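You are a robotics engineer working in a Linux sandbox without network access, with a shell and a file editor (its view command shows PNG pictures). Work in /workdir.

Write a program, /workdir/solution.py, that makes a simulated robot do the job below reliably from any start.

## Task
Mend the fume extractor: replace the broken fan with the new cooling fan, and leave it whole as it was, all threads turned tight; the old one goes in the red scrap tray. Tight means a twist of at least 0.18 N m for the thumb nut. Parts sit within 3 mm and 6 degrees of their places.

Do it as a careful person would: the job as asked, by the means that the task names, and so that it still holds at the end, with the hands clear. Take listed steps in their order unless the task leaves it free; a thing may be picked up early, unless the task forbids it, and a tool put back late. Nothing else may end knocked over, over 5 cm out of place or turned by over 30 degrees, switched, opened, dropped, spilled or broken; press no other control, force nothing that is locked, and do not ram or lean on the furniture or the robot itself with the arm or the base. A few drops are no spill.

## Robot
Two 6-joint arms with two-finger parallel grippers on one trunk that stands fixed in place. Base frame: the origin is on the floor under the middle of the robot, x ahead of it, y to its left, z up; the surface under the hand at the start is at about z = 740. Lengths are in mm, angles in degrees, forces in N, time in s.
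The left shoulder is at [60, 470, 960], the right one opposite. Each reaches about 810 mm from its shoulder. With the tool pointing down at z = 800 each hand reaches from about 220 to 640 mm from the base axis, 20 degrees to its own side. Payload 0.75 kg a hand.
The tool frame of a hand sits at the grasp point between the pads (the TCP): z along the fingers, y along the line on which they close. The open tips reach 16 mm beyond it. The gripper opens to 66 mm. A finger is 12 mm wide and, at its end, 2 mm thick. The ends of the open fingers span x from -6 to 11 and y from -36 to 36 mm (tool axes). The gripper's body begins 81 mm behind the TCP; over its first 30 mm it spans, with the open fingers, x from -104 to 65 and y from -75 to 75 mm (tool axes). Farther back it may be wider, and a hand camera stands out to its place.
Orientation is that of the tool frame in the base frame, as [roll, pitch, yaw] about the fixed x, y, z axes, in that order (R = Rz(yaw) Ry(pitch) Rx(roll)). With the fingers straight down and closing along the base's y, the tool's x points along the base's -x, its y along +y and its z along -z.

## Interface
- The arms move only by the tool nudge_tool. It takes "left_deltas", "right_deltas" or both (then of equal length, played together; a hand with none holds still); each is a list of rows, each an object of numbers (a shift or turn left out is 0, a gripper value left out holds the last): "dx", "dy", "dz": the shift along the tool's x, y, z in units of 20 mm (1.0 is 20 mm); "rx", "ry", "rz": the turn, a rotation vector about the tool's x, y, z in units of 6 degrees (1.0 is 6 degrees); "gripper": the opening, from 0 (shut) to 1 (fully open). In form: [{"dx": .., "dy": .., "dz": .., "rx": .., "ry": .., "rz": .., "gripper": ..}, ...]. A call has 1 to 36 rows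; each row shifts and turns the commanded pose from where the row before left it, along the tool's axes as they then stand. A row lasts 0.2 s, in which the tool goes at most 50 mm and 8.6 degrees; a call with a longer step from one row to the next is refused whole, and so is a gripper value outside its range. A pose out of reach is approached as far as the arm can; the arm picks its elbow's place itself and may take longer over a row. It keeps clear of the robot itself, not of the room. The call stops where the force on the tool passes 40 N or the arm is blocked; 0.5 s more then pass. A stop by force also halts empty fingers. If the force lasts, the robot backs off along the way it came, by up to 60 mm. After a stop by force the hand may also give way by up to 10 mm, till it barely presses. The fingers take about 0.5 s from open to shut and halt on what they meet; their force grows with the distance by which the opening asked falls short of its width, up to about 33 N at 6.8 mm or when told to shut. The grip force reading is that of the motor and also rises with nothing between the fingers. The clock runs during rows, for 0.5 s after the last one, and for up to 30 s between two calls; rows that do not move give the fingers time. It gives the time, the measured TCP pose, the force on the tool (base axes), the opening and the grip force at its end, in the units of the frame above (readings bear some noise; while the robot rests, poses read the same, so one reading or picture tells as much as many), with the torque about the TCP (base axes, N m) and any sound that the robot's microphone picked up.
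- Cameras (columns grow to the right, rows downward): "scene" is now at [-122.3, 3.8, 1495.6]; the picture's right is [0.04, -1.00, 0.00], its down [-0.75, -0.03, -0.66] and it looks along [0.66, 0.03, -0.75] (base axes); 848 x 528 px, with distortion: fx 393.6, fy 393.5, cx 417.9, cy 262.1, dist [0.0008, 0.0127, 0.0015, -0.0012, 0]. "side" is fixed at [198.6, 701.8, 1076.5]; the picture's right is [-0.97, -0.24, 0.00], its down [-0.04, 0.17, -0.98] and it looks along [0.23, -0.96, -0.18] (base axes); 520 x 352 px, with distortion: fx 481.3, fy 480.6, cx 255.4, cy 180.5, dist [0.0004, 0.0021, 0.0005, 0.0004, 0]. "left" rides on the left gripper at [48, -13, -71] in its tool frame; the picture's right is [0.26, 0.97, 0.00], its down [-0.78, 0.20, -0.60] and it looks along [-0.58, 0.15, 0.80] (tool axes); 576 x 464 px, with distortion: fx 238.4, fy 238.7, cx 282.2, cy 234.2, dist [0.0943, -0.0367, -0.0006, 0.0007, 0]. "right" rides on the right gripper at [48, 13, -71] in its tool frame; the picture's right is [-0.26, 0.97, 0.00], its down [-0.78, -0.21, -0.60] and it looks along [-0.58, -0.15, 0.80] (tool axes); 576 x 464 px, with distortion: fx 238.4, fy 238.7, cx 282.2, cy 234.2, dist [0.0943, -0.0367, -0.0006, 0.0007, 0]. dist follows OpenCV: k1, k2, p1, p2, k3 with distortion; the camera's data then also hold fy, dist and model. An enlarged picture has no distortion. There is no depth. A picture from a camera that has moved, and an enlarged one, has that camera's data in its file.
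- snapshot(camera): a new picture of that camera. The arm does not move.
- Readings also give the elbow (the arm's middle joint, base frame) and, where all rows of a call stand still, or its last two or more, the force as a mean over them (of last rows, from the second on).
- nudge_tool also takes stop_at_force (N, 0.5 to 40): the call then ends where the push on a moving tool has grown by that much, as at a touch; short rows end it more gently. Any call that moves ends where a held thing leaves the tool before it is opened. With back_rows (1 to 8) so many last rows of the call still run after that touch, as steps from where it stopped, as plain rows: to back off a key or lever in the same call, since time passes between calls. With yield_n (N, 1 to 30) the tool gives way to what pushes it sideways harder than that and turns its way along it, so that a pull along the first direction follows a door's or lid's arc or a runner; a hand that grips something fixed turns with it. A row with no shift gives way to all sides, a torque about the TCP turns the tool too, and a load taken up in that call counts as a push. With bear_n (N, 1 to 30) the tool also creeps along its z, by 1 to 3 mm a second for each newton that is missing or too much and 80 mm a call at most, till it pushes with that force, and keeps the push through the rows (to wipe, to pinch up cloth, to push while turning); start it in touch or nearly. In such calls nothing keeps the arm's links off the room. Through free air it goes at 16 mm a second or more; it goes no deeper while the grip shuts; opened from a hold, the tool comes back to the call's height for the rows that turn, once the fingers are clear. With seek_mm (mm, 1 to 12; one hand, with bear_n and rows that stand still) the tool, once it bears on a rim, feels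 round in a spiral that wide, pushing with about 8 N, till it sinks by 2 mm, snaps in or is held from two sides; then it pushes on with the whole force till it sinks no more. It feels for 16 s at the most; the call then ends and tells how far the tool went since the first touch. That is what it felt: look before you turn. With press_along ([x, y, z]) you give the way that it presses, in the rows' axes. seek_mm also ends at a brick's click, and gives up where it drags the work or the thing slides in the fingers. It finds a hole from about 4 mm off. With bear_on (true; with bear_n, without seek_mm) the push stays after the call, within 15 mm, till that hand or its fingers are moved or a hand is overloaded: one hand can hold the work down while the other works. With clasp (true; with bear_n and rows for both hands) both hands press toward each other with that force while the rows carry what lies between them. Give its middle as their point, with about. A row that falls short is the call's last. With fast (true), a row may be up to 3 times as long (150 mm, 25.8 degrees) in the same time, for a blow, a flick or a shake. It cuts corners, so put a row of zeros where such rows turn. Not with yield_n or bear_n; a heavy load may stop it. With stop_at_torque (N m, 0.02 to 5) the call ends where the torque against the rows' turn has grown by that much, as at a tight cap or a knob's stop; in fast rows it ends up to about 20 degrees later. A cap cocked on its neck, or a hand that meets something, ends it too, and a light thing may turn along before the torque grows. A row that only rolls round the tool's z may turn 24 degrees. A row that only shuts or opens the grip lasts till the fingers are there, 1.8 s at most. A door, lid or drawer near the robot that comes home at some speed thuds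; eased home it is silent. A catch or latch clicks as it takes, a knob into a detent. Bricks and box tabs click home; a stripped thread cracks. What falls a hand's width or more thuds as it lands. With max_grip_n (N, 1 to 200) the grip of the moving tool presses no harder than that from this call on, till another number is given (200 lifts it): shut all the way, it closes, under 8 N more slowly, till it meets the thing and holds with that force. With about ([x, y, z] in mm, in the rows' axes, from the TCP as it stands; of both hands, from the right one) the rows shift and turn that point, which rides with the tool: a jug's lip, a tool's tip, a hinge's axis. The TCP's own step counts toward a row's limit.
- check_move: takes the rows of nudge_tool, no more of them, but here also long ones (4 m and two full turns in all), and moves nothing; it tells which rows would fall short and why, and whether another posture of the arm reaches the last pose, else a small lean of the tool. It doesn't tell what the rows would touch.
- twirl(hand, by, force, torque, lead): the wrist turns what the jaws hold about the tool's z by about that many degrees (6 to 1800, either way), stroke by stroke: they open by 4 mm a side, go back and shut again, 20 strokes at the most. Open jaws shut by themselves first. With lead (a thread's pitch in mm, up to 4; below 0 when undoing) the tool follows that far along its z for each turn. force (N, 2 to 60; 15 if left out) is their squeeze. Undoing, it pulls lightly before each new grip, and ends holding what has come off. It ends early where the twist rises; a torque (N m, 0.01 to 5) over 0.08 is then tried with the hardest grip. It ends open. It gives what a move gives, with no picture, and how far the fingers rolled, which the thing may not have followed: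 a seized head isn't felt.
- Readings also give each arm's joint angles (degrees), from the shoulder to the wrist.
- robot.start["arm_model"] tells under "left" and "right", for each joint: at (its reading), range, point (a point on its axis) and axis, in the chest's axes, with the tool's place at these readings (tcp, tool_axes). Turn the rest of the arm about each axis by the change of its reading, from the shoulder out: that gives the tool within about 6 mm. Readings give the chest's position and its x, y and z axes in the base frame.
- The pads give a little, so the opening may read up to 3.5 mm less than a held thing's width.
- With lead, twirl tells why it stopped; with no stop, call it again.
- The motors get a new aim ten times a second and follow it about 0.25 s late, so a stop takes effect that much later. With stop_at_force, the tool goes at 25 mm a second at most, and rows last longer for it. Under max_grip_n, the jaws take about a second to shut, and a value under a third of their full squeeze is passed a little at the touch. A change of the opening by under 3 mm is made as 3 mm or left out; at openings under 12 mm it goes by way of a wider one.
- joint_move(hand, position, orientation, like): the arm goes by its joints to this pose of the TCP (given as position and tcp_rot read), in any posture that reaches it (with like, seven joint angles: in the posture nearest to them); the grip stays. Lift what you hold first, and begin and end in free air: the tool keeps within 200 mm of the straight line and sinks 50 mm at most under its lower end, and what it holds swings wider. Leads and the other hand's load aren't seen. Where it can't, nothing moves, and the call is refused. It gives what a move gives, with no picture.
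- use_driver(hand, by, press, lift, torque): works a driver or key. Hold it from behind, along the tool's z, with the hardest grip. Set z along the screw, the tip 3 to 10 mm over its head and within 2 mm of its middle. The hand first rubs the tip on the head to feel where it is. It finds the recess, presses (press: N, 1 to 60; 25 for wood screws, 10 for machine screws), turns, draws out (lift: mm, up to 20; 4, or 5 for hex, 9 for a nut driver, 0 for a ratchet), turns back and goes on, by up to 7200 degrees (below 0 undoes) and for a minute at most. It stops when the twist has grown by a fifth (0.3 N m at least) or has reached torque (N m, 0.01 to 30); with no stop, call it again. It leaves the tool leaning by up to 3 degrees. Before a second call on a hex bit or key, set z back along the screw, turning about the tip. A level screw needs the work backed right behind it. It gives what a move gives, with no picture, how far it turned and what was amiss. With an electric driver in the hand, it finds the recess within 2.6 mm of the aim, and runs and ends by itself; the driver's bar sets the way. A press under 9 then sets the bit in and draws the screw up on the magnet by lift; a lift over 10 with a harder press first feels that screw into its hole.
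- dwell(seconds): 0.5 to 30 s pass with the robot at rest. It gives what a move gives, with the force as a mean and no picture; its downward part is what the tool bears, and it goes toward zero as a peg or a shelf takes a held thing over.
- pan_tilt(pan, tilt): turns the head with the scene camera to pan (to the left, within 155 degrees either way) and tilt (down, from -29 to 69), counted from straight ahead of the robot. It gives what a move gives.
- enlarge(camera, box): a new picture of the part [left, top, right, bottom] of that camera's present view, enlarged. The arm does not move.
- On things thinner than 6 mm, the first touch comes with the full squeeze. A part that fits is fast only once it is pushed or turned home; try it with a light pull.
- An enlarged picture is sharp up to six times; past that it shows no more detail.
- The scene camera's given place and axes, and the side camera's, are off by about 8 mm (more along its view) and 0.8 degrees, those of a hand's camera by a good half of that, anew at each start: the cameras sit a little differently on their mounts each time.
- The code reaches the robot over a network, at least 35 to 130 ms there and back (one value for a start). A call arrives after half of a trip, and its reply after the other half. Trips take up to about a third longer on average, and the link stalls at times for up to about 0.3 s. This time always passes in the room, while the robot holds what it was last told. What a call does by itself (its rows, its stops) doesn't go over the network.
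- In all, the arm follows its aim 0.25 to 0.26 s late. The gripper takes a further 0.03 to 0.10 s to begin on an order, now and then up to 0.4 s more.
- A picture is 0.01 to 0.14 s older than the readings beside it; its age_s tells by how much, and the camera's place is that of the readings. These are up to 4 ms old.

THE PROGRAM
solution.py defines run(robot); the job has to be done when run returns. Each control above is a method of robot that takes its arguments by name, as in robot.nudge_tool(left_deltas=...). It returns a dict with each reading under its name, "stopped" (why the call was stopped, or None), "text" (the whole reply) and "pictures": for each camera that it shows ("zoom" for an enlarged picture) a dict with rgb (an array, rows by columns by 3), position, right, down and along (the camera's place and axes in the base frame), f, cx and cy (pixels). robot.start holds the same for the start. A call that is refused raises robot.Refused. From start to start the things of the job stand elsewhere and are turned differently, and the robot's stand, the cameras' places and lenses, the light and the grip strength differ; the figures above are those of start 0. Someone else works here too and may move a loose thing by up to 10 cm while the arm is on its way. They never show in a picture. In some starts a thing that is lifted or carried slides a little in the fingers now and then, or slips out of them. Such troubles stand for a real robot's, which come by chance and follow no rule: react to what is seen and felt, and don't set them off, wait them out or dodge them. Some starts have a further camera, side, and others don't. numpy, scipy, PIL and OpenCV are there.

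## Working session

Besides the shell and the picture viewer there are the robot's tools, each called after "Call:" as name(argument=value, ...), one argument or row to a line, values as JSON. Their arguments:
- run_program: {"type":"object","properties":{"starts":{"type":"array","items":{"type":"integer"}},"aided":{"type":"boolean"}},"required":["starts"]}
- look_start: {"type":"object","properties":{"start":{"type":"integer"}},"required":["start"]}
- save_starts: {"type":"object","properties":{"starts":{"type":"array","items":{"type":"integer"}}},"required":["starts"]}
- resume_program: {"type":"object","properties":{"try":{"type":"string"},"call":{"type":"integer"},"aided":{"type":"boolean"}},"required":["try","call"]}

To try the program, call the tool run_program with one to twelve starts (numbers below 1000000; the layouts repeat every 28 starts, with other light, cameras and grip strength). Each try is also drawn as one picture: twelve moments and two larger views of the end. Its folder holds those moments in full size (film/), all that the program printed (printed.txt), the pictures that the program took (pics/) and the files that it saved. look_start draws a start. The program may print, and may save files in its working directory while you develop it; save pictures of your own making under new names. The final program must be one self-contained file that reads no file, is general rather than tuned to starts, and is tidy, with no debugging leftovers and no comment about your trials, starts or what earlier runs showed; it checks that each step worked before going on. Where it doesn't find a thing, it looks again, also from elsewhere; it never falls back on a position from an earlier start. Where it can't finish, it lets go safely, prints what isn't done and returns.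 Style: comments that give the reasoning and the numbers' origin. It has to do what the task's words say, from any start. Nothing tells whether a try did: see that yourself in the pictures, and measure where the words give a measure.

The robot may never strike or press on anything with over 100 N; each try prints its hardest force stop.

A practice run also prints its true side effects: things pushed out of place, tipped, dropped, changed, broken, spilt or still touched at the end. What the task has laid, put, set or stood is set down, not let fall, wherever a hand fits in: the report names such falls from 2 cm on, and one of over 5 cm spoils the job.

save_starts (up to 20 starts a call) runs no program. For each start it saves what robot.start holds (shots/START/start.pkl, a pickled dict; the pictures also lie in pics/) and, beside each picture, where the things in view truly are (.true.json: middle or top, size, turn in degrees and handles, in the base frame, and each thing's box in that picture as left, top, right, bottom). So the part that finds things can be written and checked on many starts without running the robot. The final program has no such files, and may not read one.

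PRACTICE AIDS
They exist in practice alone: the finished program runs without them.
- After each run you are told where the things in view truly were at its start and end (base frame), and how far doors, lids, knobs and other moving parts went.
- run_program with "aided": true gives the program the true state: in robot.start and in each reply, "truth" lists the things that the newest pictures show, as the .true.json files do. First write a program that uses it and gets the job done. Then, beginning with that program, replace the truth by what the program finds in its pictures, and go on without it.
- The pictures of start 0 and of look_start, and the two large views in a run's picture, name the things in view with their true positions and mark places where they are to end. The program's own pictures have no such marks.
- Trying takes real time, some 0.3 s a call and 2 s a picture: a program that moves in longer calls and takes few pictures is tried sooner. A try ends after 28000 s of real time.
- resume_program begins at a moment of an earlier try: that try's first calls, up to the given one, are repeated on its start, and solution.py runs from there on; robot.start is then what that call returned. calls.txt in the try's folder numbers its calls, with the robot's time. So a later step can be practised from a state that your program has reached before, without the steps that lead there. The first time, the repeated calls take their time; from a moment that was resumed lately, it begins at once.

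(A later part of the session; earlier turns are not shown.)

```bash
cd /workdir/dev; cat p5_hand.py; cat h.py; cat build.sh
```

```text
# ----------------------------------------------------------------------------------------------
# One arm: where it truly is, and how it gets somewhere
# ----------------------------------------------------------------------------------------------

DOWN = turn("y", 180)  # the tool pointing down, its camera on the -x side
ROW_KEYS = ("dx", "dy", "dz", "rx", "ry", "rz")
ARM, WRIST = 605.0, 199.7  # from the shoulder to the wrist when stretched, and from there to the TCP
# Degrees by which each joint stays behind its command, measured by moving to and fro at 500 mm
# of reach: SAG whichever way it moved, DRAG in the way it moved.
SAG = np.array([0.0, -1.25, -0.37, 0.0, 0.0, 0.0])
DRAG = np.array([0.11, 0.93, 0.48, 0.17, 0.24, 0.12])
STIFFNESS = np.array([200.0, 200.0, 200.0, 40.0, 40.0, 10.0])  # N m per radian


class Trouble(Exception):
    """A step did not go as planned."""


class Link:
    """The robot with its latest readings."""

    def __init__(self, robot):
        self.robot, self.state = robot, robot.start

    def call(self, name, **arguments):
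        try:
            reply = getattr(self.robot, name)(**arguments)
        except self.robot.Refused as refusal:
            raise Trouble(f"{name} was refused: {refusal}") from None
        if "left_position" in reply:
            self.state = reply
        return reply

    def picture(self, camera, box=None):
        if box is None:
            return View(self.call("snapshot", camera=camera)["pictures"][camera])
        return View(self.call("enlarge", camera=camera, box=[int(round(b)) for b in box])["pictures"]["zoom"])


class Hand:
    def __init__(self, link, name):
        self.link, self.name, self.side = link, name, 1 if name == "left" else -1
        start = link.state
        chest = frame(np.array(start["chest axes"], float).T, start["chest position"])
        self.chain = Chain(start["arm_model"][name], chest)
        self.aim = self.chain.home.copy()  # the commanded pose, as joint angles
        self.mount = shift(48, -13 * self.side, -71) @ turn("xyz", [-36.64, 0, 90 - 14.84 * self.side])
        # The true pose is that of the readings with six joint offsets (radians) and a shift (mm).
        self.error = np.zeros(9)
        self.doubt = np.diag(np.r_[np.radians([0.6, 0.6, 0.8, 2, 2, 3]), 15, 15, 6] ** 2)
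        self.fixed_at = self.angles()
        self.sag, self.drag = np.zeros(6), np.ones(6)  # how this arm differs from SAG and DRAG
        self.heading = np.zeros(6)  # which way each joint is being pulled
        self.camera = View(start["pictures"][name])

    def read(self, what):
        return self.link.state[f"{self.name}_{what}"]

    def angles(self):
        return np.array(self.read("joint angles"), float)[self.chain.used]

    def fine_angles(self):
        """The joint angles that go with the pose reading, which is the finer one in position."""
        q = self.chain.solve(self.reading(), self.angles())
        return self.angles() if q is None else q

    def gap(self):
        return float(self.read("finger_gap"))

    def reading(self):
        return shift(*self.read("position")) @ turn("xyz", self.read("tcp_rot"))

    def pose(self):
        """Where the tool truly is."""
        q = self.angles()
        true = shift(*self.error[6:]) @ self.chain.pose(q + np.degrees(self.error[:6]))
        return true @ inv(self.chain.pose(q)) @ self.reading()

    def wrist(self, goals):
        """The way from the shoulder to the wrist, for one pose of the tool or many."""
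        return goals[..., :3, 3] - WRIST * goals[..., :3, 2] - self.error[6:] - self.chain.points[1]

    def bearing(self, goals):
        wrist = self.wrist(goals)
        return np.degrees(np.arctan2(wrist[..., 1], wrist[..., 0]))

    def roll_at(self, goals):
        """About how far the last joint is turned from its middle."""
        return wrap(np.degrees(np.arctan2(-goals[..., 1, 0], -goals[..., 0, 0])) - self.bearing(goals))

    def slack(self, goals):
        """By how many mm the wrist stays within the stretched arm's length."""
        return ARM - np.linalg.norm(self.wrist(goals), axis=-1)

    def solve(self, goal):
        """The joint readings at which the tool is truly at `goal`."""
        guess = [-self.side * self.bearing(goal), 15, 75, 0, 90, np.clip(self.side * self.roll_at(goal), -170, 170)]
        q = self.chain.solve(shift(*-self.error[6:]) @ goal, guess) if self.slack(goal) > 3 else None
        if q is not None:
            q -= np.degrees(self.error[:6])
            if np.all((q > self.chain.range[:, 0] + 1) & (q < self.chain.range[:, 1] - 1)):
                return q
        raise Trouble(f"the {self.name} hand can't reach {np.round(goal[:3, 3])}")

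    def rows(self, start, end):
        """The rows from one command to the next, each with the command that it ends at."""
        step = twist(inv(self.chain.pose(start)) @ self.chain.pose(end))
        rolls = np.allclose(start[:5], end[:5], atol=1e-9)
        turned = max(np.degrees(norm(step[3:])), np.abs(end - start).max())
        aims = np.linspace(start, end, 1 + max(1, int(np.ceil(max(norm(step[:3]) / 45, turned / (23.5 if rolls else 8))))))
        for before, after in zip(aims, aims[1:]):
            step = twist(inv(self.chain.pose(before)) @ self.chain.pose(after))
            row = dict(zip(ROW_KEYS, map(float, np.r_[step[:3] / 20, np.degrees(step[3:]) / 6])))
            yield {"rz": row["rz"]} if rolls else row, after

    def play(self, path, opening=None, **options):
        """Command joint angles one after the other; a lone number in the path is a gap for the fingers.

        opening: a gap that they take on the way. Tells whether an asked-for stop on torque came."""
        plan, aim, self.heading = [], self.aim, np.zeros(6)
        for end in path:
            plan += [({"gripper": min(end / 66, 1.0)}, aim)] if np.isscalar(end) else self.rows(aim, end)
            aim = plan[-1][1]
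        if opening is not None:
            plan[0][0]["gripper"] = opening / 66
        for first in range(0, len(plan), 36):
            rows, aims = zip(*plan[first:first + 36])
            stopped = self.link.call("nudge_tool", **{f"{self.name}_deltas": list(rows)}, **options)["stopped"]
            self.aim = aims[-1]
            if stopped:
                self.rebase()
                if "torque" in stopped and "stop_at_torque" in options:
                    return True
                raise Trouble(f"the {self.name} hand was stopped: {stopped}")
        return False

    def line(self, start, end, step):
        """Joint angles along a straight line, in steps that fit a row."""
        A, B = self.chain.pose(start), self.chain.pose(end)
        poses = [self.chain.pose(q) for q in np.linspace(start, end, 5)]
        turned = sum(angle_of(inv(a) @ b) for a, b in zip(poses, poses[1:]))
        count = max(1, int(np.ceil(max(norm(B[:3, 3] - A[:3, 3]) / step, turned / 7.0))))
        path = []
        for share in np.arange(1, count + 1) / count:
            q = start + share * (end - start)
            straight = self.chain.solve(frame(self.chain.pose(q)[:3, :3], A[:3, 3] + share * (B[:3, 3] - A[:3, 3])), q)
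            path.append(q if straight is None else straight)
        return path

    def friction(self, q):
        """A joint comes to rest short of its command: by a sag, plus a drag in the way it moved."""
        _, points, _ = self.chain.joints(q)
        load = norm((points[4] - points[1])[:2]) / 500  # the shoulder's grows with the arm's lever
        return SAG * [1, load, 1, 1, 1, 1] + self.sag, DRAG * [1, load, 1, 1, 1, 1] * self.drag

    def rest(self):
        """The command that holds the arm where it is, with no joint pulling."""
        q = self.fine_angles()
        return q + self.friction(q)[0]

    def pushing(self, q, force):
        """What to add to the command so that the tool pushes with this force (N, base axes)."""
        T, points, axes = self.chain.joints(q)
        return np.degrees(np.cross(axes, T[:3, 3] - points) @ force / 1000 / STIFFNESS)

    def rebase(self):
        """Rows only add to the last command, so set that to a known pose."""
        self.aim = self.rest()
        pose = self.chain.pose(self.aim)
        self.link.call("joint_move", hand=self.name, position=pose[:3, 3].tolist(),
                       orientation=Rotation.from_matrix(pose[:3, :3]).as_euler("xyz", degrees=True).tolist(),
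                       like=[float(a) for a in self.read("joint angles")])

    def move(self, *goals, opening=None, step=30.0, force=None):
        """Go along straight lines, each joint commanded ahead by what its friction holds back.

        force: what the tool is to push with. Without one it touches nothing, so a miss tells of friction."""
        path, aims = [self.fine_angles()], []
        for goal in goals:
            first = len(path) - 1
            path += self.line(path[-1], self.solve(goal), step)
            for k in range(first + 1, len(path)):
                sag, drag = self.friction(path[k])
                heading = np.clip((path[k] - path[max(first, k - 8)]) / 0.08, -1, 1)
                aims.append(path[k] + sag + heading * drag + (0 if force is None else self.pushing(path[k], force)))
        self.play(aims + aims[-1:], opening)
        self.heading = np.trunc(heading)
        if force is None:
            short = np.clip(path[-1] - self.fine_angles(), -DRAG, DRAG)
            self.sag += 0.2 * short
            self.drag = np.clip(self.drag + 0.1 * heading * short / DRAG, 0.5, 1.6)

    def miss(self, goal):
        return self.pose()[:3, 3] - goal[:3, 3]

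    def creep(self, change):
        """Turn the joints by small angles. One that goes on as before keeps its lag, so friction doesn't matter."""
        q, way = self.fine_angles(), np.sign(change) * (np.abs(change) > 0.02)
        sag, drag = self.friction(q)
        heading = np.where(way == 0, self.heading, way)
        self.play([np.where(way == 0, self.aim, np.where(way == self.heading, self.aim, q + sag + 0.7 * way * drag) + change)] * 2)
        self.heading = heading

    def trim(self, pose, goal, sink=0.0):
        """Bring a pose that rides with the tool to the goal, sideways and in yaw, and `sink` mm down.

        The wrist does the former, since its short lever gives the finest steps, and the shoulder the latter."""
        _, points, axes = self.chain.joints(self.fine_angles())
        slopes = np.vstack([np.radians(np.cross(axes, pose[:3, 3] - self.error[6:] - points)).T, axes[:, 2]])
        change = np.array([0, -sink / slopes[2, 1], 0, 0, 0, 0])
        miss = np.r_[pose[:3, 3] - goal[:3, 3], np.degrees(twist(pose @ inv(goal))[5])] + slopes @ change
        change[3:] = np.linalg.solve(slopes[[0, 1, 3], 3:], -miss[[0, 1, 3]])
        self.creep(change)

    def place(self, goal, step=8.0, within=0.8, height=1.5, tries=4):
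        """Move, and correct till the tool is so near sideways and in height."""
        for _ in range(tries):
            miss = self.miss(goal)
            if abs(miss[2]) > height or norm(miss[:2]) > 2.5 or angle_of(inv(goal) @ self.pose()) > 2:
                self.move(goal, step=step)
            elif norm(miss[:2]) > within:
                self.trim(self.pose(), goal)

    def seek(self):
        """Press the load straight down and feel round in a small spiral till it sinks."""
        self.link.call("nudge_tool", **{f"{self.name}_deltas": [{"dz": 0.0}] * 4}, bear_n=6, seek_mm=3,
                       press_along=(-self.reading()[2, :3]).tolist())
        self.rebase()

    def rolled(self, aim, angle):
        """The command that rolls the tool about its z; a positive angle tightens a thread."""
        return aim - [0, 0, 0, 0, 0, self.side * angle]

    def view(self, box=None):
        view = self.link.picture(self.name, box)
        view.pose = self.pose() @ self.mount
        view.hiders = [(make_jaws(self.gap()), inv(self.mount))]
        return view

    def close_view(self, points):
        """An enlarged picture that holds these points."""
        self.camera.pose = self.pose() @ self.mount
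        return self.view(self.camera.box(points, 14))

    def find_fingers(self):
        """Learn how the camera sits on its mount from where it sees the open fingers."""
        view, fingers = self.view([150, 110, 430, 300]), make_fingers(self.gap())
        view.pose, view.hiders = self.mount, []
        fits = [fit_shape(view, fingers, slide_shape(view, fingers, shift(z=depth), 13)[0], [5, 5, 5, 0.4, 0.4, 0.4],
                          (4, 3, 2, 1, 0.6, 0.5), np.eye(4)) for depth in range(-9, 10, 3)]
        fit = max(fits, key=lambda fit: fit.share)
        if fit.share < 0.8:  # one finger alone gives up to two thirds
            raise Trouble(f"the {self.name} hand's camera does not show its fingers well")
        self.mount = inv(fit.pose) @ self.mount

    def fix(self, view, expected, doubt, fit):
        """A thing was expected here, within `doubt` (three mm, three degrees), and seen at fit.pose.

        Shares the difference between the arm's error and the thing (a Kalman step); gives its new pose."""
        q = self.angles()
        moved = min(1.0, 0.15 + np.abs(q - self.fixed_at).max() / 25)
        # The joints' play and sag change with the posture; the wrist's play is about 1.3 degrees.
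        self.doubt += np.diag(np.r_[np.radians([0.25, 0.25, 0.3, 0.7, 0.7, 0.5]), 1, 1, 1] ** 2) * moved ** 2
        _, points, axes = self.chain.joints(q + np.degrees(self.error[:6]))
        back = expected[:3, :3].T
        slopes = np.zeros((6, 9))
        slopes[:3, :6] = back @ np.cross(axes, expected[:3, 3] - self.error[6:] - points).T
        slopes[3:, :6] = back @ axes.T
        slopes[:3, 6:] = back
        loose = np.diag(np.r_[doubt[:3], np.radians(doubt[3:])] ** 2)
        weight = fit.information @ np.linalg.inv(np.eye(6) + loose @ fit.information)
        self.doubt = np.linalg.inv(np.linalg.inv(self.doubt) + slopes.T @ weight @ slopes)
        seen, before, step = inv(view.pose) @ fit.pose, self.error.copy(), np.zeros(9)
        for _ in range(4):
            miss = twist(inv(expected) @ self.pose() @ self.mount @ seen) - slopes @ step
            step = -self.doubt @ slopes.T @ weight @ miss
            self.error = before + step
        self.fixed_at, view.pose = q, self.pose() @ self.mount
        return expected @ untwist(loose @ weight @ twist(inv(expected) @ view.pose @ seen))


# ---- development harness
import pickle, json, os, traceback, sys
np.set_printoptions(precision=1, suppress=True, linewidth=220)
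def tw(T): v=twist(T); v[3:]=np.degrees(v[3:]); return v
CALLS=[0]; TRUTH={}; LOG=open('log.txt','w'); NOW=[0]; NV=[0]
def log(*a): print('[%d %.0f]'%(CALLS[0],NOW[0]),*a,file=LOG,flush=True)
_call=Link.call
def _counted(self,name,**a):
    CALLS[0]+=1
    r=_call(self,name,**a); NOW[0]=self.state['time_s']
    for t in r.get('truth',[]):
        if 'centre' in t and 'yaw' in t and not any(w in t['name'] for w in ('leaflet','cloth')): TRUTH.setdefault(CALLS[0],[]).append((t['name'].split()[-1] if 'broken' not in t['name'] else 'broken',[int(c) for c in t['centre']],t['yaw'],t['tilt']))
    if name=='nudge_tool':
        h='left' if 'left_deltas' in a else 'right'; rows=a[h+'_deltas']
        extra=[l for l in r['text'].split('\n') if l and not l.startswith(('left','right','chest','head','time','stops so far'))]; extra=[e.replace('; the commanded pose is now the measured one','') for e in extra]
        log(' ',h[0],len(rows),[round(x['gripper']*66) for x in rows if 'gripper' in x] or '',np.array(r[h+'_position']),'F',np.array(r[h+'_wrist_force']),'Tz',r[h+'_torque'][2],'gap',r[h+'_finger_gap'],'q6 %.1f'%r[h+'_joint angles'][-1] if abs(r[h+'_torque'][2])>0.12 else '',extra or '')
        if extra and not any(w in str(extra) for w in ('torque grew','first touch','stopped in row')): print('!',CALLS[0],str(extra)[:80])
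    return r
Link.call=_counted
_sight=sight
def sight(view,plain,full,guess,reach,spread,**k):
    f=_sight(view,plain,full,guess,reach,spread,**k); fr=sys._getframe(1)
    t=fr.f_locals.get('part') or (fr.f_locals.get('load') if fr.f_locals.get('load') is not None and reach==6 else fr.f_locals.get('thing'))
    if fr.f_code.co_name=='watch_cover': t=fr.f_locals['stack' if reach==8 else 'base']
    log('   fit',fr.f_code.co_name,getattr(t,'name',''),'%.2f'%f.share,f.count,tw(inv(guess)@f.pose))
    if f.share<0.7 and fr.f_code.co_name!='search' or KEEP:
        NV[0]+=1
        pickle.dump(dict(pic=dict(rgb=view.rgb,f=view.f[0],fy=view.f[1],cx=view.c[0],cy=view.c[1],dist=view.dist,position=view.pose[:3,3],right=view.pose[:3,0],down=view.pose[:3,1],along=view.pose[:3,2]),hiders=[(s.blocks,p) for s,p in view.hiders],full=full.__dict__,plain=plain.__dict__,guess=guess,pose=f.pose,reach=reach,spread=spread),open('v%04d_%d.pkl'%(CALLS[0],NV[0]),'wb'))
    return f
KEEP=False
def _wrap(cls,name,after=None):
    f=getattr(cls,name)
    def g(self,*a,**k):
        if after is None: log(name,*[x.name for x in a if hasattr(x,'name')])
        r=f(self,*a,**k)
        if after: after(self,a,r)
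        return r
    setattr(cls,name,g)
for n in ('grasp','release','set_down','land','slide','survey','tighten','spin_on','lift','let_go'): _wrap(Job,n)
_wrap(Hand,'fix',lambda h,a,r:log('   err',h.name,np.degrees(h.error[:6]),h.error[6:]))
_wrap(Hand,'find_fingers',lambda h,a,r:log('   fingers',r,tw(h.mount)))
_wrap(Job,'nut_lift',lambda j,a,r:log('   LIFT %.1f'%r))
_wrap(Planner,'choose',lambda p,a,r:log('   choose',a[0].name,r and (r[0].name,'lean %.0f'%np.degrees(np.arcsin(-r[1][2,0])),[np.r_[P[:3,3],yaw_of(P)] for P in r[2]])))
_wrap(Planner,'working_pose',lambda p,a,r:log('   working',r is not None and np.r_[r[:2,3],yaw_of(r)]))
_wrap(Hand,'seek')
SEEN={}
def _obs(b,a,r):
    if CALLS[0] in TRUTH:
        new=[t for t in TRUTH[CALLS[0]] if t[0] not in ('board',) and t not in SEEN.get(t[0],[])]
        for n in set(t[0] for t in new): SEEN[n]=[t for t in TRUTH[CALLS[0]] if t[0]==n]
        if new: log('   T',' '.join('%s%s/%g/%g'%(t[0],str(t[1]).replace(' ',''),t[2],t[3]) for t in new))
_wrap(Bench,'look',_obs); _wrap(Job,'watch_cover',lambda j,a,r:(log('   rel',tw(inv(j.bench.base.pose()@STACK_SEAT)@j.bench.stack.pose())),_obs(j,a,r)))
def state(job): return ' '.join('%s%s'%(t.name.split()[0],np.r_[t.pose()[:3,3],yaw_of(t.pose())].round().astype(int)) for t in job.bench.things if t.local is not None)
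def save(job,k):
    b=job.bench; b.link.call('dwell',seconds=0.5); idx=lambda h:None if h is None else ('h',b.hands.index(h)) if isinstance(h,Hand) else ('t',b.things.index(h))
    o=b.overview
    pickle.dump(dict(k=k,calls=CALLS[0],pictures={n:dict(p,rgb=np.asarray(p['rgb'])//255) for n,p in START[0]['pictures'].items() if n in ('left','right')},start={n:v for n,v in START[0].items() if n!='pictures'},hands=[{n:v for n,v in h.__dict__.items() if n not in('link','chain','camera')} for h in b.hands],things=[(idx(t.host),t.local,t.doubt) for t in b.things],board=b.board,overview=o.__dict__,job={n:v for n,v in job.__dict__.items() if n not in('bench','plan')}),open('ck%d.pk'%k,'wb'))
START=[None]
def load_job(robot,path):
    d=pickle.load(open('/workdir/runs/'+path,'rb')); 
    class R: start=dict(d['start'],pictures=d.get('pictures') or pickle.load(open('/workdir/shots/%s/start.pkl'%path.split('/')[0].split('start')[1],'rb'))['pictures'])
    START[0]=R.start; job=Job(R); b=job.bench; b.link.robot=robot; b.link.state=robot.start; CALLS[0]=d['calls']
    for h,v in zip(b.hands,d['hands']): h.__dict__.update(v)
    for t,(i,local,doubt) in zip(b.things,d['things']): t.put(None if i is None else (b.hands if i[0]=='h' else b.things)[i[1]],local); t.doubt=doubt
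    b.board=d['board']; b.overview=View.__new__(View); b.overview.__dict__.update(d['overview']); job.__dict__.update(d['job'])
    return job,d['k']
def run_steps(robot,path=None,last=99):
    if path: job,first=load_job(robot,path)
    else: job,first=Job(robot),0; START[0]=robot.start
    for k,(name,step) in list(enumerate(job.steps()))[first:last]:
        log('STEP',k,name)
        try: job.attempt(step) if hasattr(job,'attempt') else step()
        except Exception as e:
            print('FAILED',k,name,CALLS[0],repr(e)); log(traceback.format_exc()); print(state(job)); return job
        save(job,k+1); log('DONE',state(job)); print('%d@%d'%(k+1,CALLS[0]),end=' ')
    return job
#!/bin/bash
# usage: build.sh 'python code for run' -> solution.py = program parts + harness + that code
cd /workdir
(cat dev/p[0-9]_*.py dev/h.py; echo; echo "$1") > solution.py
python3 -c "import ast;ast.parse(open('/workdir/solution.py').read())"
```

```bash
cd /workdir/dev; cat p1_geom.py p2_vision.py
```

```text
import cv2
import numpy as np
from scipy.spatial import ConvexHull
from scipy.spatial.transform import Rotation

# ----------------------------------------------------------------------------------------------
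# Frames. A pose is a 4 x 4 matrix; lengths are in mm, angles in degrees unless a name says "rad".
# ----------------------------------------------------------------------------------------------


def frame(rot=None, pos=(0, 0, 0)):
    T = np.eye(4)
    if rot is not None:
        T[:3, :3] = rot
    T[:3, 3] = pos
    return T


def shift(x=0.0, y=0.0, z=0.0):
    return frame(pos=(x, y, z))


def turn(axes, angles):
    return frame(Rotation.from_euler(axes, angles, degrees=True).as_matrix())


def upright(pos, yaw):
    return shift(*pos) @ turn("z", yaw)


def inv(T):
    return frame(T[:3, :3].T, -T[:3, :3].T @ T[:3, 3])


def apply(T, points):
    return np.asarray(points, float) @ T[:3, :3].T + T[:3, 3]


def levelled(T, z):
    return upright((T[0, 3], T[1, 3], z), yaw_of(T))


def between(A, B, share):
    return frame((A @ untwist(share * twist(inv(A) @ B)))[:3, :3], A[:3, 3] + share * (B[:3, 3] - A[:3, 3]))


def twist(T):
    """A small pose as six numbers: its shift, then its rotation vector in radians."""
    return np.r_[T[:3, 3], Rotation.from_matrix(T[:3, :3]).as_rotvec()]


def untwist(v):
    return frame(Rotation.from_rotvec(v[3:]).as_matrix(), v[:3])


def yaw_of(T):
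    return float(np.degrees(np.arctan2(T[1, 0], T[0, 0])))


def tilt_of(T):
    """Angle between the pose's z axis and the vertical, whichever way it points."""
    return float(np.degrees(np.arccos(min(1.0, abs(T[2, 2])))))


def angle_of(T):
    return float(np.degrees(np.linalg.norm(twist(T)[3:])))


def near(A, B, distance, angle):
    return norm(A[:3, 3] - B[:3, 3]) < distance and angle_of(inv(A) @ B) < angle


def wrap(angle, period=360.0):
    return (angle + period / 2) % period - period / 2


def norm(v):
    return float(np.linalg.norm(v))


def unit(v):
    v = np.asarray(v, float)
    return v / np.maximum(np.linalg.norm(v, axis=-1, keepdims=True), 1e-9)


# ----------------------------------------------------------------------------------------------
# Pictures and the fitting of shapes to their edges
# ----------------------------------------------------------------------------------------------

# Each edge of a shape says how its inner side differs from its outer one, as weights on the
# logarithms of red, green and blue. Such differences don't depend on brightness or colour cast.
DARK = (-1 / 3, -1 / 3, -1 / 3)
LIGHT = (1 / 3, 1 / 3, 1 / 3)
DULL = (0.0, 0.0, -1.0)  # black against grey as well as against blue
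BLUE = (-1.0, 0.0, 1.0)
WARM = (1.0, 0.0, -1.0)
YELLOW = (0.4, 0.6, -1.0)
RED = (1.0, -1.0, 0.0)
UP = np.array([0.0, 0.0, 1.0])


class View:
    """One picture with its lens and the best guess of its camera's pose."""

    def __init__(self, picture):
        self.rgb = np.asarray(picture["rgb"])
        self.f = np.array([picture["f"], picture.get("fy", picture["f"])], float)
        self.c = np.array([picture["cx"], picture["cy"]], float)
        self.dist = np.array(picture["dist"] if picture.get("dist") is not None else [0] * 5, float)
        axes = np.stack([picture["right"], picture["down"], picture["along"]], 1)
        self.pose = frame(Rotation.from_matrix(axes).as_matrix(), picture["position"])
        self.smooth = cv2.GaussianBlur(self.rgb.astype(np.float32), (0, 0), 0.8)
        self.size = np.array(self.rgb.shape[1::-1], float)
        self.hiders = []  # (shape, pose in the camera's frame) of what may stand in the way

    def lens(self, points):
        """Pixels of points that are given in the camera's frame."""
        z = np.maximum(points[..., 2], 1.0)
        x, y = np.clip(points[..., 0] / z, -2, 2), np.clip(points[..., 1] / z, -2, 2)
        k1, k2, p1, p2, k3 = self.dist
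        r2 = np.minimum(x * x + y * y, 2.6)  # the polynomial folds back outside the picture
        s = 1 + r2 * (k1 + r2 * (k2 + r2 * k3))
        u = x * s + 2 * p1 * x * y + p2 * (r2 + 2 * x * x)
        v = y * s + p1 * (r2 + 2 * y * y) + 2 * p2 * x * y
        return np.stack([u, v], -1) * self.f + self.c

    def project(self, points):
        return self.lens(apply(inv(self.pose), points))

    def box(self, points, margin):
        pixels = self.project(np.reshape(points, (-1, 3)))
        return np.r_[np.maximum(pixels.min(0) - margin, 0), np.minimum(pixels.max(0) + margin, self.size)]

    def rays(self, pixels):
        """Directions in the camera's frame."""
        K = np.array([[self.f[0], 0, self.c[0]], [0, self.f[1], self.c[1]], [0, 0, 1]])
        xy = cv2.undistortPoints(np.asarray(pixels, float).reshape(-1, 1, 2), K, self.dist)[:, 0]
        return np.c_[xy, np.ones(len(xy))]

    def on_level(self, pixels, z):
        rays = self.rays(pixels) @ self.pose[:3, :3].T
        return self.pose[:3, 3] + rays * ((z - self.pose[2, 3]) / np.minimum(rays[:, 2], -1e-3))[:, None]

    def inside(self, pixels, margin=0.0):
        return np.all((pixels >= margin) & (pixels <= self.size - 1 - margin), axis=-1)

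    def hidden(self, points):
        """Which of these points (in the camera's frame) lie behind something that is known."""
        hidden = np.zeros(len(points), bool)
        for other, place in self.hiders:
            hidden |= other.hides(inv(place)[:3, 3], apply(inv(place), points), 0.0)
        return hidden

    def shows(self, points):
        points = apply(inv(self.pose), points)
        return (points[:, 2] > 15) & self.inside(self.lens(points), 1) & ~self.hidden(points)

    def tones(self, points):
        """Logarithms of red, green and blue where these points lie; 12 keeps the grain in black down."""
        return np.log(self.colours(self.project(points)) + 12)

    def colours(self, pixels):
        pixels = np.asarray(pixels, np.float32)
        grid = pixels.reshape(-1, pixels.shape[-2], 2)
        out = cv2.remap(self.smooth, grid, None, cv2.INTER_LINEAR, borderMode=cv2.BORDER_REPLICATE)
        return out.reshape(pixels.shape[:-1] + (3,))


def outline(half_x, half_y, radius, step, centre=(0, 0)):
    """Points and outward normals round a rectangle with rounded corners (or round a circle)."""
    points, normals = [], []
    for k, (sx, sy) in enumerate(((1, 1), (-1, 1), (-1, -1), (1, -1))):
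        corner = np.array([sx * (half_x - radius), sy * (half_y - radius)])
        count = max(2, int(round(radius * np.pi / 2 / step)))
        for a in (k + (np.arange(count) + 0.5) / count) * np.pi / 2:
            normals.append([np.cos(a), np.sin(a)])
            points.append(corner + radius * np.array(normals[-1]))
        side = np.array([np.cos((k + 1) * np.pi / 2), np.sin((k + 1) * np.pi / 2)])
        length = 2 * ((half_y if k % 2 else half_x) - radius)
        count = int(round(length / step))
        for s in (np.arange(count) + 0.5) / max(count, 1) * length:
            normals.append(side)
            points.append(corner + radius * side + s * np.array([-side[1], side[0]]))
    return np.array(points) + centre, np.array(normals)


def along_line(start, end, step):
    count = max(1, int(round(norm(np.subtract(end, start)) / step)))
    return np.add(start, np.outer((np.arange(count) + 0.5) / count, np.subtract(end, start)))


class Shape:
    """The edges by which a thing is known in a picture, and the convex blocks that it fills."""

    def __init__(self):
        # A row: point, direction, a step to the inner side, the normal of the face on that side,
        # the contrast, and how many mm the true edge may lie off the drawn one.
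        self.edges = np.zeros((0, 16))
        # The same for round bars, with their radius as a 17th number: their two side lines
        # depend on where they are seen from.
        self.rods = np.zeros((0, 17))
        self.blocks = []  # each a set of planes: outward normal and distance
        self.tops = np.zeros((0, 3))  # points on its upper faces, which a hand must keep clear of

    def add(self, points, along, inward, face, contrast, slack):
        columns = [np.broadcast_to(c, (len(points), 3)) for c in (points, along, inward, face, contrast)]
        self.edges = np.vstack([self.edges, np.hstack(columns + [np.full((len(points), 1), slack)])])

    def ring(self, half_x, half_y, radius, z, contrast, side="top", centre=(0, 0), step=4.0, slack=0.1):
        """A level outline. Its inner side is the flat "top", or the wall "above" or "below" it.

        A "rim" is that part of a top's outline which stands against the background."""
        xy, out = outline(half_x, half_y, radius, step, centre)
        out = np.c_[out, np.zeros(len(out))]
        inward, face = {"top": (-out, UP), "rim": (-out, -out), "above": (UP, out), "below": (-UP, out)}[side]
        self.add(np.c_[xy, np.full(len(xy), z)], np.cross(UP, out), inward, face, contrast, slack)

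    def circle(self, radius, z, contrast, side="top", centre=(0, 0), step=3.0, slack=0.1):
        self.ring(radius, radius, radius, z, contrast, side, centre, step, slack)

    def line(self, start, end, inward, face, contrast, step=3.0, slack=0.1):
        self.add(along_line(start, end, step), unit(np.subtract(end, start)), unit(inward), unit(face), contrast, slack)

    def rod(self, start, end, radius, contrast, step=3.0, slack=0.1):
        points = along_line(start, end, step)
        rest = np.r_[unit(np.subtract(end, start)), np.zeros(6), contrast, slack, radius]
        self.rods = np.vstack([self.rods, np.c_[points, np.tile(rest, (len(points), 1))]])

    def block(self, half_x, half_y, radius, z0, z1, centre=(0, 0)):
        a = np.arange(16) * np.pi / 8
        out = np.c_[np.cos(a), np.sin(a)]
        reach = np.abs(out) @ [half_x - radius, half_y - radius] + radius + out @ np.array(centre, float)
        self.blocks.append(np.vstack([np.c_[out, np.zeros(16), reach], [0, 0, 1, z1], [0, 0, -1, -z0]]))
        for inset in np.arange(0, min(half_x, half_y), 14.0):
            xy = outline(half_x - inset, half_y - inset, max(radius - inset, 0), 12.0, centre)[0]
            self.tops = np.vstack([self.tops, np.c_[xy, np.full(len(xy), z1)]])

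    def hull(self, points):
        self.blocks.append(np.unique(ConvexHull(points).equations.round(6), axis=0) * [1, 1, 1, -1])

    def grown(self, by):
        """Its blocks alone, larger by so many mm all round."""
        shape = Shape()
        shape.blocks = [planes + [0, 0, 0, by] for planes in self.blocks]
        return shape

    def clearance(self, poses, points):
        """For each of its poses, about how far its blocks stay from the points."""
        if len(points) == 0:
            return np.full(len(poses), np.inf)
        local = (points - poses[:, None, :3, 3]) @ poses[:, :3, :3]
        return np.min([(local @ planes[:, :3].T - planes[:, 3]).max(2).min(1) for planes in self.blocks], 0)

    def joined(self, other, pose=np.eye(4)):
        """This shape with another one that stands at `pose` in it."""
        both, edges, rods = Shape(), other.edges.copy(), other.rods.copy()
        for rows in (edges, rods):
            rows[:, :12] = (rows[:, :12].reshape(-1, 3) @ pose[:3, :3].T).reshape(-1, 12)
            rows[:, :3] += pose[:3, 3]
        both.edges, both.rods = np.vstack([self.edges, edges]), np.vstack([self.rods, rods])
        both.blocks = self.blocks + [(planes * [1, 1, 1, -1]) @ inv(pose) * [1, 1, 1, -1] for planes in other.blocks]
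        both.tops = np.vstack([self.tops, apply(pose, other.tops)])
        return both

    def edges_from(self, eye):
        rows = [self.edges]
        to_eye, along, radius = eye - self.rods[:, :3], self.rods[:, 3:6], self.rods[:, 16:]
        across = to_eye - along * np.sum(to_eye * along, 1, keepdims=True)
        near = np.minimum(radius / np.maximum(np.linalg.norm(across, axis=1, keepdims=True), 1e-6), 0.9)
        for sign in (-1, 1):
            out = near * unit(across) + sign * np.sqrt(1 - near ** 2) * np.cross(along, unit(across))
            rows.append(np.c_[self.rods[:, :3] + radius * out, along, -out, unit(across), self.rods[:, 12:16]])
        rows = np.vstack(rows)
        # a face that is seen at under 7 degrees is too narrow to give a clean edge
        return rows[np.sum(unit(eye - rows[:, :3]) * rows[:, 9:12], 1) > 0.12]

    def hides(self, eye, points, grown):
        """Which points can't be seen from the eye, with the blocks grown by so many mm."""
        hidden = np.zeros(len(points), bool)
        for planes in self.blocks:
            room = planes[:, 3] + grown - points @ planes[:, :3].T
            rate = (eye - points) @ planes[:, :3].T
            t = room / np.where(np.abs(rate) < 1e-9, 1e-9, rate)
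            enter = np.max(np.where(rate < -1e-9, t, 0), 1)
            leave = np.min(np.where(rate < -1e-9, 1, t), 1)
            hidden |= enter < np.minimum(leave, 1)
        return hidden


def visible_edges(view, shape, seen, margin=3.0):
    """The shape's edges that the view shows when the shape stands at `seen` in the camera's frame.

    Gives their points in the camera's frame, their pixels, their normals in the picture (pointing
    to the inner side), contrasts and slacks."""
    eye = inv(seen)[:3, 3]
    rows = shape.edges_from(eye)
    rows = rows[~shape.hides(eye, rows[:, :3], -0.35)]
    points = apply(seen, rows[:, :3])
    pixels = view.lens(points)
    keep = (points[:, 2] > 15) & view.inside(pixels, margin) & ~view.hidden(points)
    rows, points, pixels = rows[keep], points[keep], pixels[keep]
    along = unit(view.lens(points + 0.1 * rows[:, 3:6] @ seen[:3, :3].T) - pixels)
    inward = view.lens(points + 0.1 * rows[:, 6:9] @ seen[:3, :3].T) - pixels
    normals = np.c_[-along[:, 1], along[:, 0]]
    normals *= np.where(np.sum(normals * inward, 1) < 0, -1, 1)[:, None]
    return points, pixels, normals, rows[:, 12:15], rows[:, 15]


def edge_candidates(view, pixels, normals, contrasts, reach):
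    """Up to three edges of the right kind within `reach` pixels along each normal.

    Gives their offsets in pixels and their strengths (0 where there is none)."""
    span = int(np.ceil(reach)) + 4
    steps = np.arange(-span, span + 1.0)
    along = np.c_[-normals[:, 1], normals[:, 0]]
    line = pixels[:, None] + steps[:, None] * normals[:, None]
    colour = sum(view.colours(line + k * along[:, None]) for k in (-1.2, 0, 1.2)) / 3
    tone = np.einsum("nsc,nc->ns", np.log(colour + 12), contrasts)
    rise = np.zeros_like(tone)
    rise[:, 2:-2] = tone[:, 4:] - tone[:, :-4]
    # The place comes from the plain colour gradient, since the logarithm would pull it to the dark side.
    slope = np.zeros_like(tone)
    slope[:, 1:-1] = np.linalg.norm(colour[:, 2:] - colour[:, :-2], axis=2)
    peak = np.zeros(tone.shape, bool)
    peak[:, 1:-1] = (slope[:, 1:-1] >= slope[:, :-2]) & (slope[:, 1:-1] > slope[:, 2:])
    strength = np.where(peak & (rise > 0.09) & (np.abs(steps) <= span - 4) & view.inside(line, 1), rise, 0)
    best = np.clip(np.argsort(-strength, 1)[:, :3], 1, 2 * span - 1)
    before, at, after = (np.take_along_axis(slope, best + k, 1) for k in (-1, 0, 1))
    fraction = np.clip(0.5 * (before - after) / np.minimum(before - 2 * at + after, -1e-6), -0.5, 0.5)
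    strength = np.take_along_axis(strength, best, 1)
    return steps[best] + fraction, np.where(strength > 0.3 * strength[:, :1], strength, 0)


class Fit:
    """What a fit found: the pose, the share of visible edges that matched, and its firmness."""

    def __init__(self, pose, share=0.0, count=0, information=np.zeros((6, 6))):
        self.pose, self.share, self.count, self.information = pose, share, count, information


def fit_shape(view, shape, guess, spread, reaches, prior=None):
    """Move the shape from `guess` (base frame) till its edges lie on those in the view.

    spread: how far (three mm, three degrees, in the shape's axes) the pose may lie from `prior`.
    reaches: how many mm around each edge is searched, round by round."""
    pose, prior = guess, guess if prior is None else prior
    stiffness = np.diag(1 / np.maximum(np.r_[spread[:3], np.radians(spread[3:])], 1e-4) ** 2)
    for reach in reaches:
        seen = inv(view.pose) @ pose
        points, pixels, normals, contrasts, slack = visible_edges(view, shape, seen)
        if len(points) < 12:
            return Fit(pose)
        scale = view.f[0] / np.median(points[:, 2])
        window, noise = max(reach * scale, 2.5), np.hypot(0.35, slack * scale)
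        offsets, strengths = edge_candidates(view, pixels, normals, contrasts, window)
        local = apply(inv(seen), points)
        moves = [np.broadcast_to(e, local.shape) for e in np.eye(3)] + [np.cross(e, local) / 50 for e in np.eye(3)]
        slopes = [np.sum((view.lens(points + 0.05 * m @ seen[:3, :3].T) - pixels) * normals, 1) / 0.05 for m in moves]
        slopes = np.stack(slopes, 1) * [1, 1, 1, 50, 50, 50]
        step, away = np.zeros(6), twist(inv(prior) @ pose)
        for width in (1.0, 0.7, 0.5, 0.35, 0.25):
            # Each sample pulls toward its nearest candidate, the less the farther off that is.
            limit = np.maximum(window * width * 1.3, 3.5 * noise)
            misses = np.where(strengths > 0, offsets - (slopes @ step)[:, None], 1e6)
            miss = np.take_along_axis(misses, np.argmin(np.abs(misses), 1)[:, None], 1)[:, 0]
            weights = np.maximum(1 - (miss / limit) ** 2, 0) ** 2 / np.maximum(noise, limit / 5) ** 2
            weights *= 0.25  # neighbouring samples share their errors
            information = slopes.T @ (weights[:, None] * slopes)
            step += np.linalg.solve(information + stiffness, slopes.T @ (weights * miss) - stiffness @ (away + step))
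        pose = pose @ untwist(step)
    matched = np.abs(miss) < 3 * noise
    return Fit(pose, float(matched.mean()), int(matched.sum()), information)


def slide_shape(view, shape, guess, reach):
    """Slide the shape's picture by up to `reach` mm to where most edges fit; gives pose and score."""
    seen = inv(view.pose) @ guess
    points, pixels, normals, contrasts, _ = visible_edges(view, shape, seen)
    if len(points) < 8:
        return guess, 0.0
    pick = np.linspace(0, len(points) - 1, min(len(points), 160)).astype(int)
    pixels, normals, contrasts = pixels[pick], normals[pick], contrasts[pick]
    middle = points.mean(0)
    scale = view.f[0] / middle[2]
    gap = max(2.0, reach * scale / 14)
    steps = np.arange(-14, 15) * min(gap, reach * scale / 14)
    slides = np.stack(np.meshgrid(steps, steps), -1).reshape(-1, 2)
    at = pixels[:, None] + slides
    rise = np.log((view.colours(at + gap * normals[:, None]) + 12) / (view.colours(at - gap * normals[:, None]) + 12))
    scores = np.clip(np.einsum("nsc,nc->ns", rise, contrasts), -0.3, 0.5).mean(0) / 0.5
    best = np.argmax(scores)
    before, after = unit(view.rays(view.lens(middle) + np.array([[0, 0], slides[best]])))
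    return view.pose @ untwist(np.r_[0, 0, 0, np.cross(before, after)]) @ seen, float(scores[best])


def sight(view, plain, full, guess, reach, spread, tries=12):
    """Fit a shape that may be up to `reach` mm from the guess: right there, else roughly first.

    Parallel edges can trap a fit, so a poor one is tried again from starts scattered within the spread."""
    fine, scatter = (3, 2, 1.5, 0.8, 0.6), np.random.default_rng(0)
    fits = [fit_shape(view, full, guess, spread, fine)]
    for k in range(tries):
        if max(fit.share for fit in fits) < (0.88 if k < 2 else 0.75):
            start = guess @ untwist((k > 1) * scatter.normal(0, 0.6, 6) * np.r_[spread[:3], np.radians(spread[3:])])
            start = slide_shape(view, plain, start, reach)[0] if k else start
            rough = fit_shape(view, plain, start, spread, (6, 4, 3, 2) if reach > 6 else (3, 2))
            fits.append(fit_shape(view, full, rough.pose, spread, fine, start if k < 2 else rough.pose))
    return max(fits, key=lambda fit: fit.share)
```

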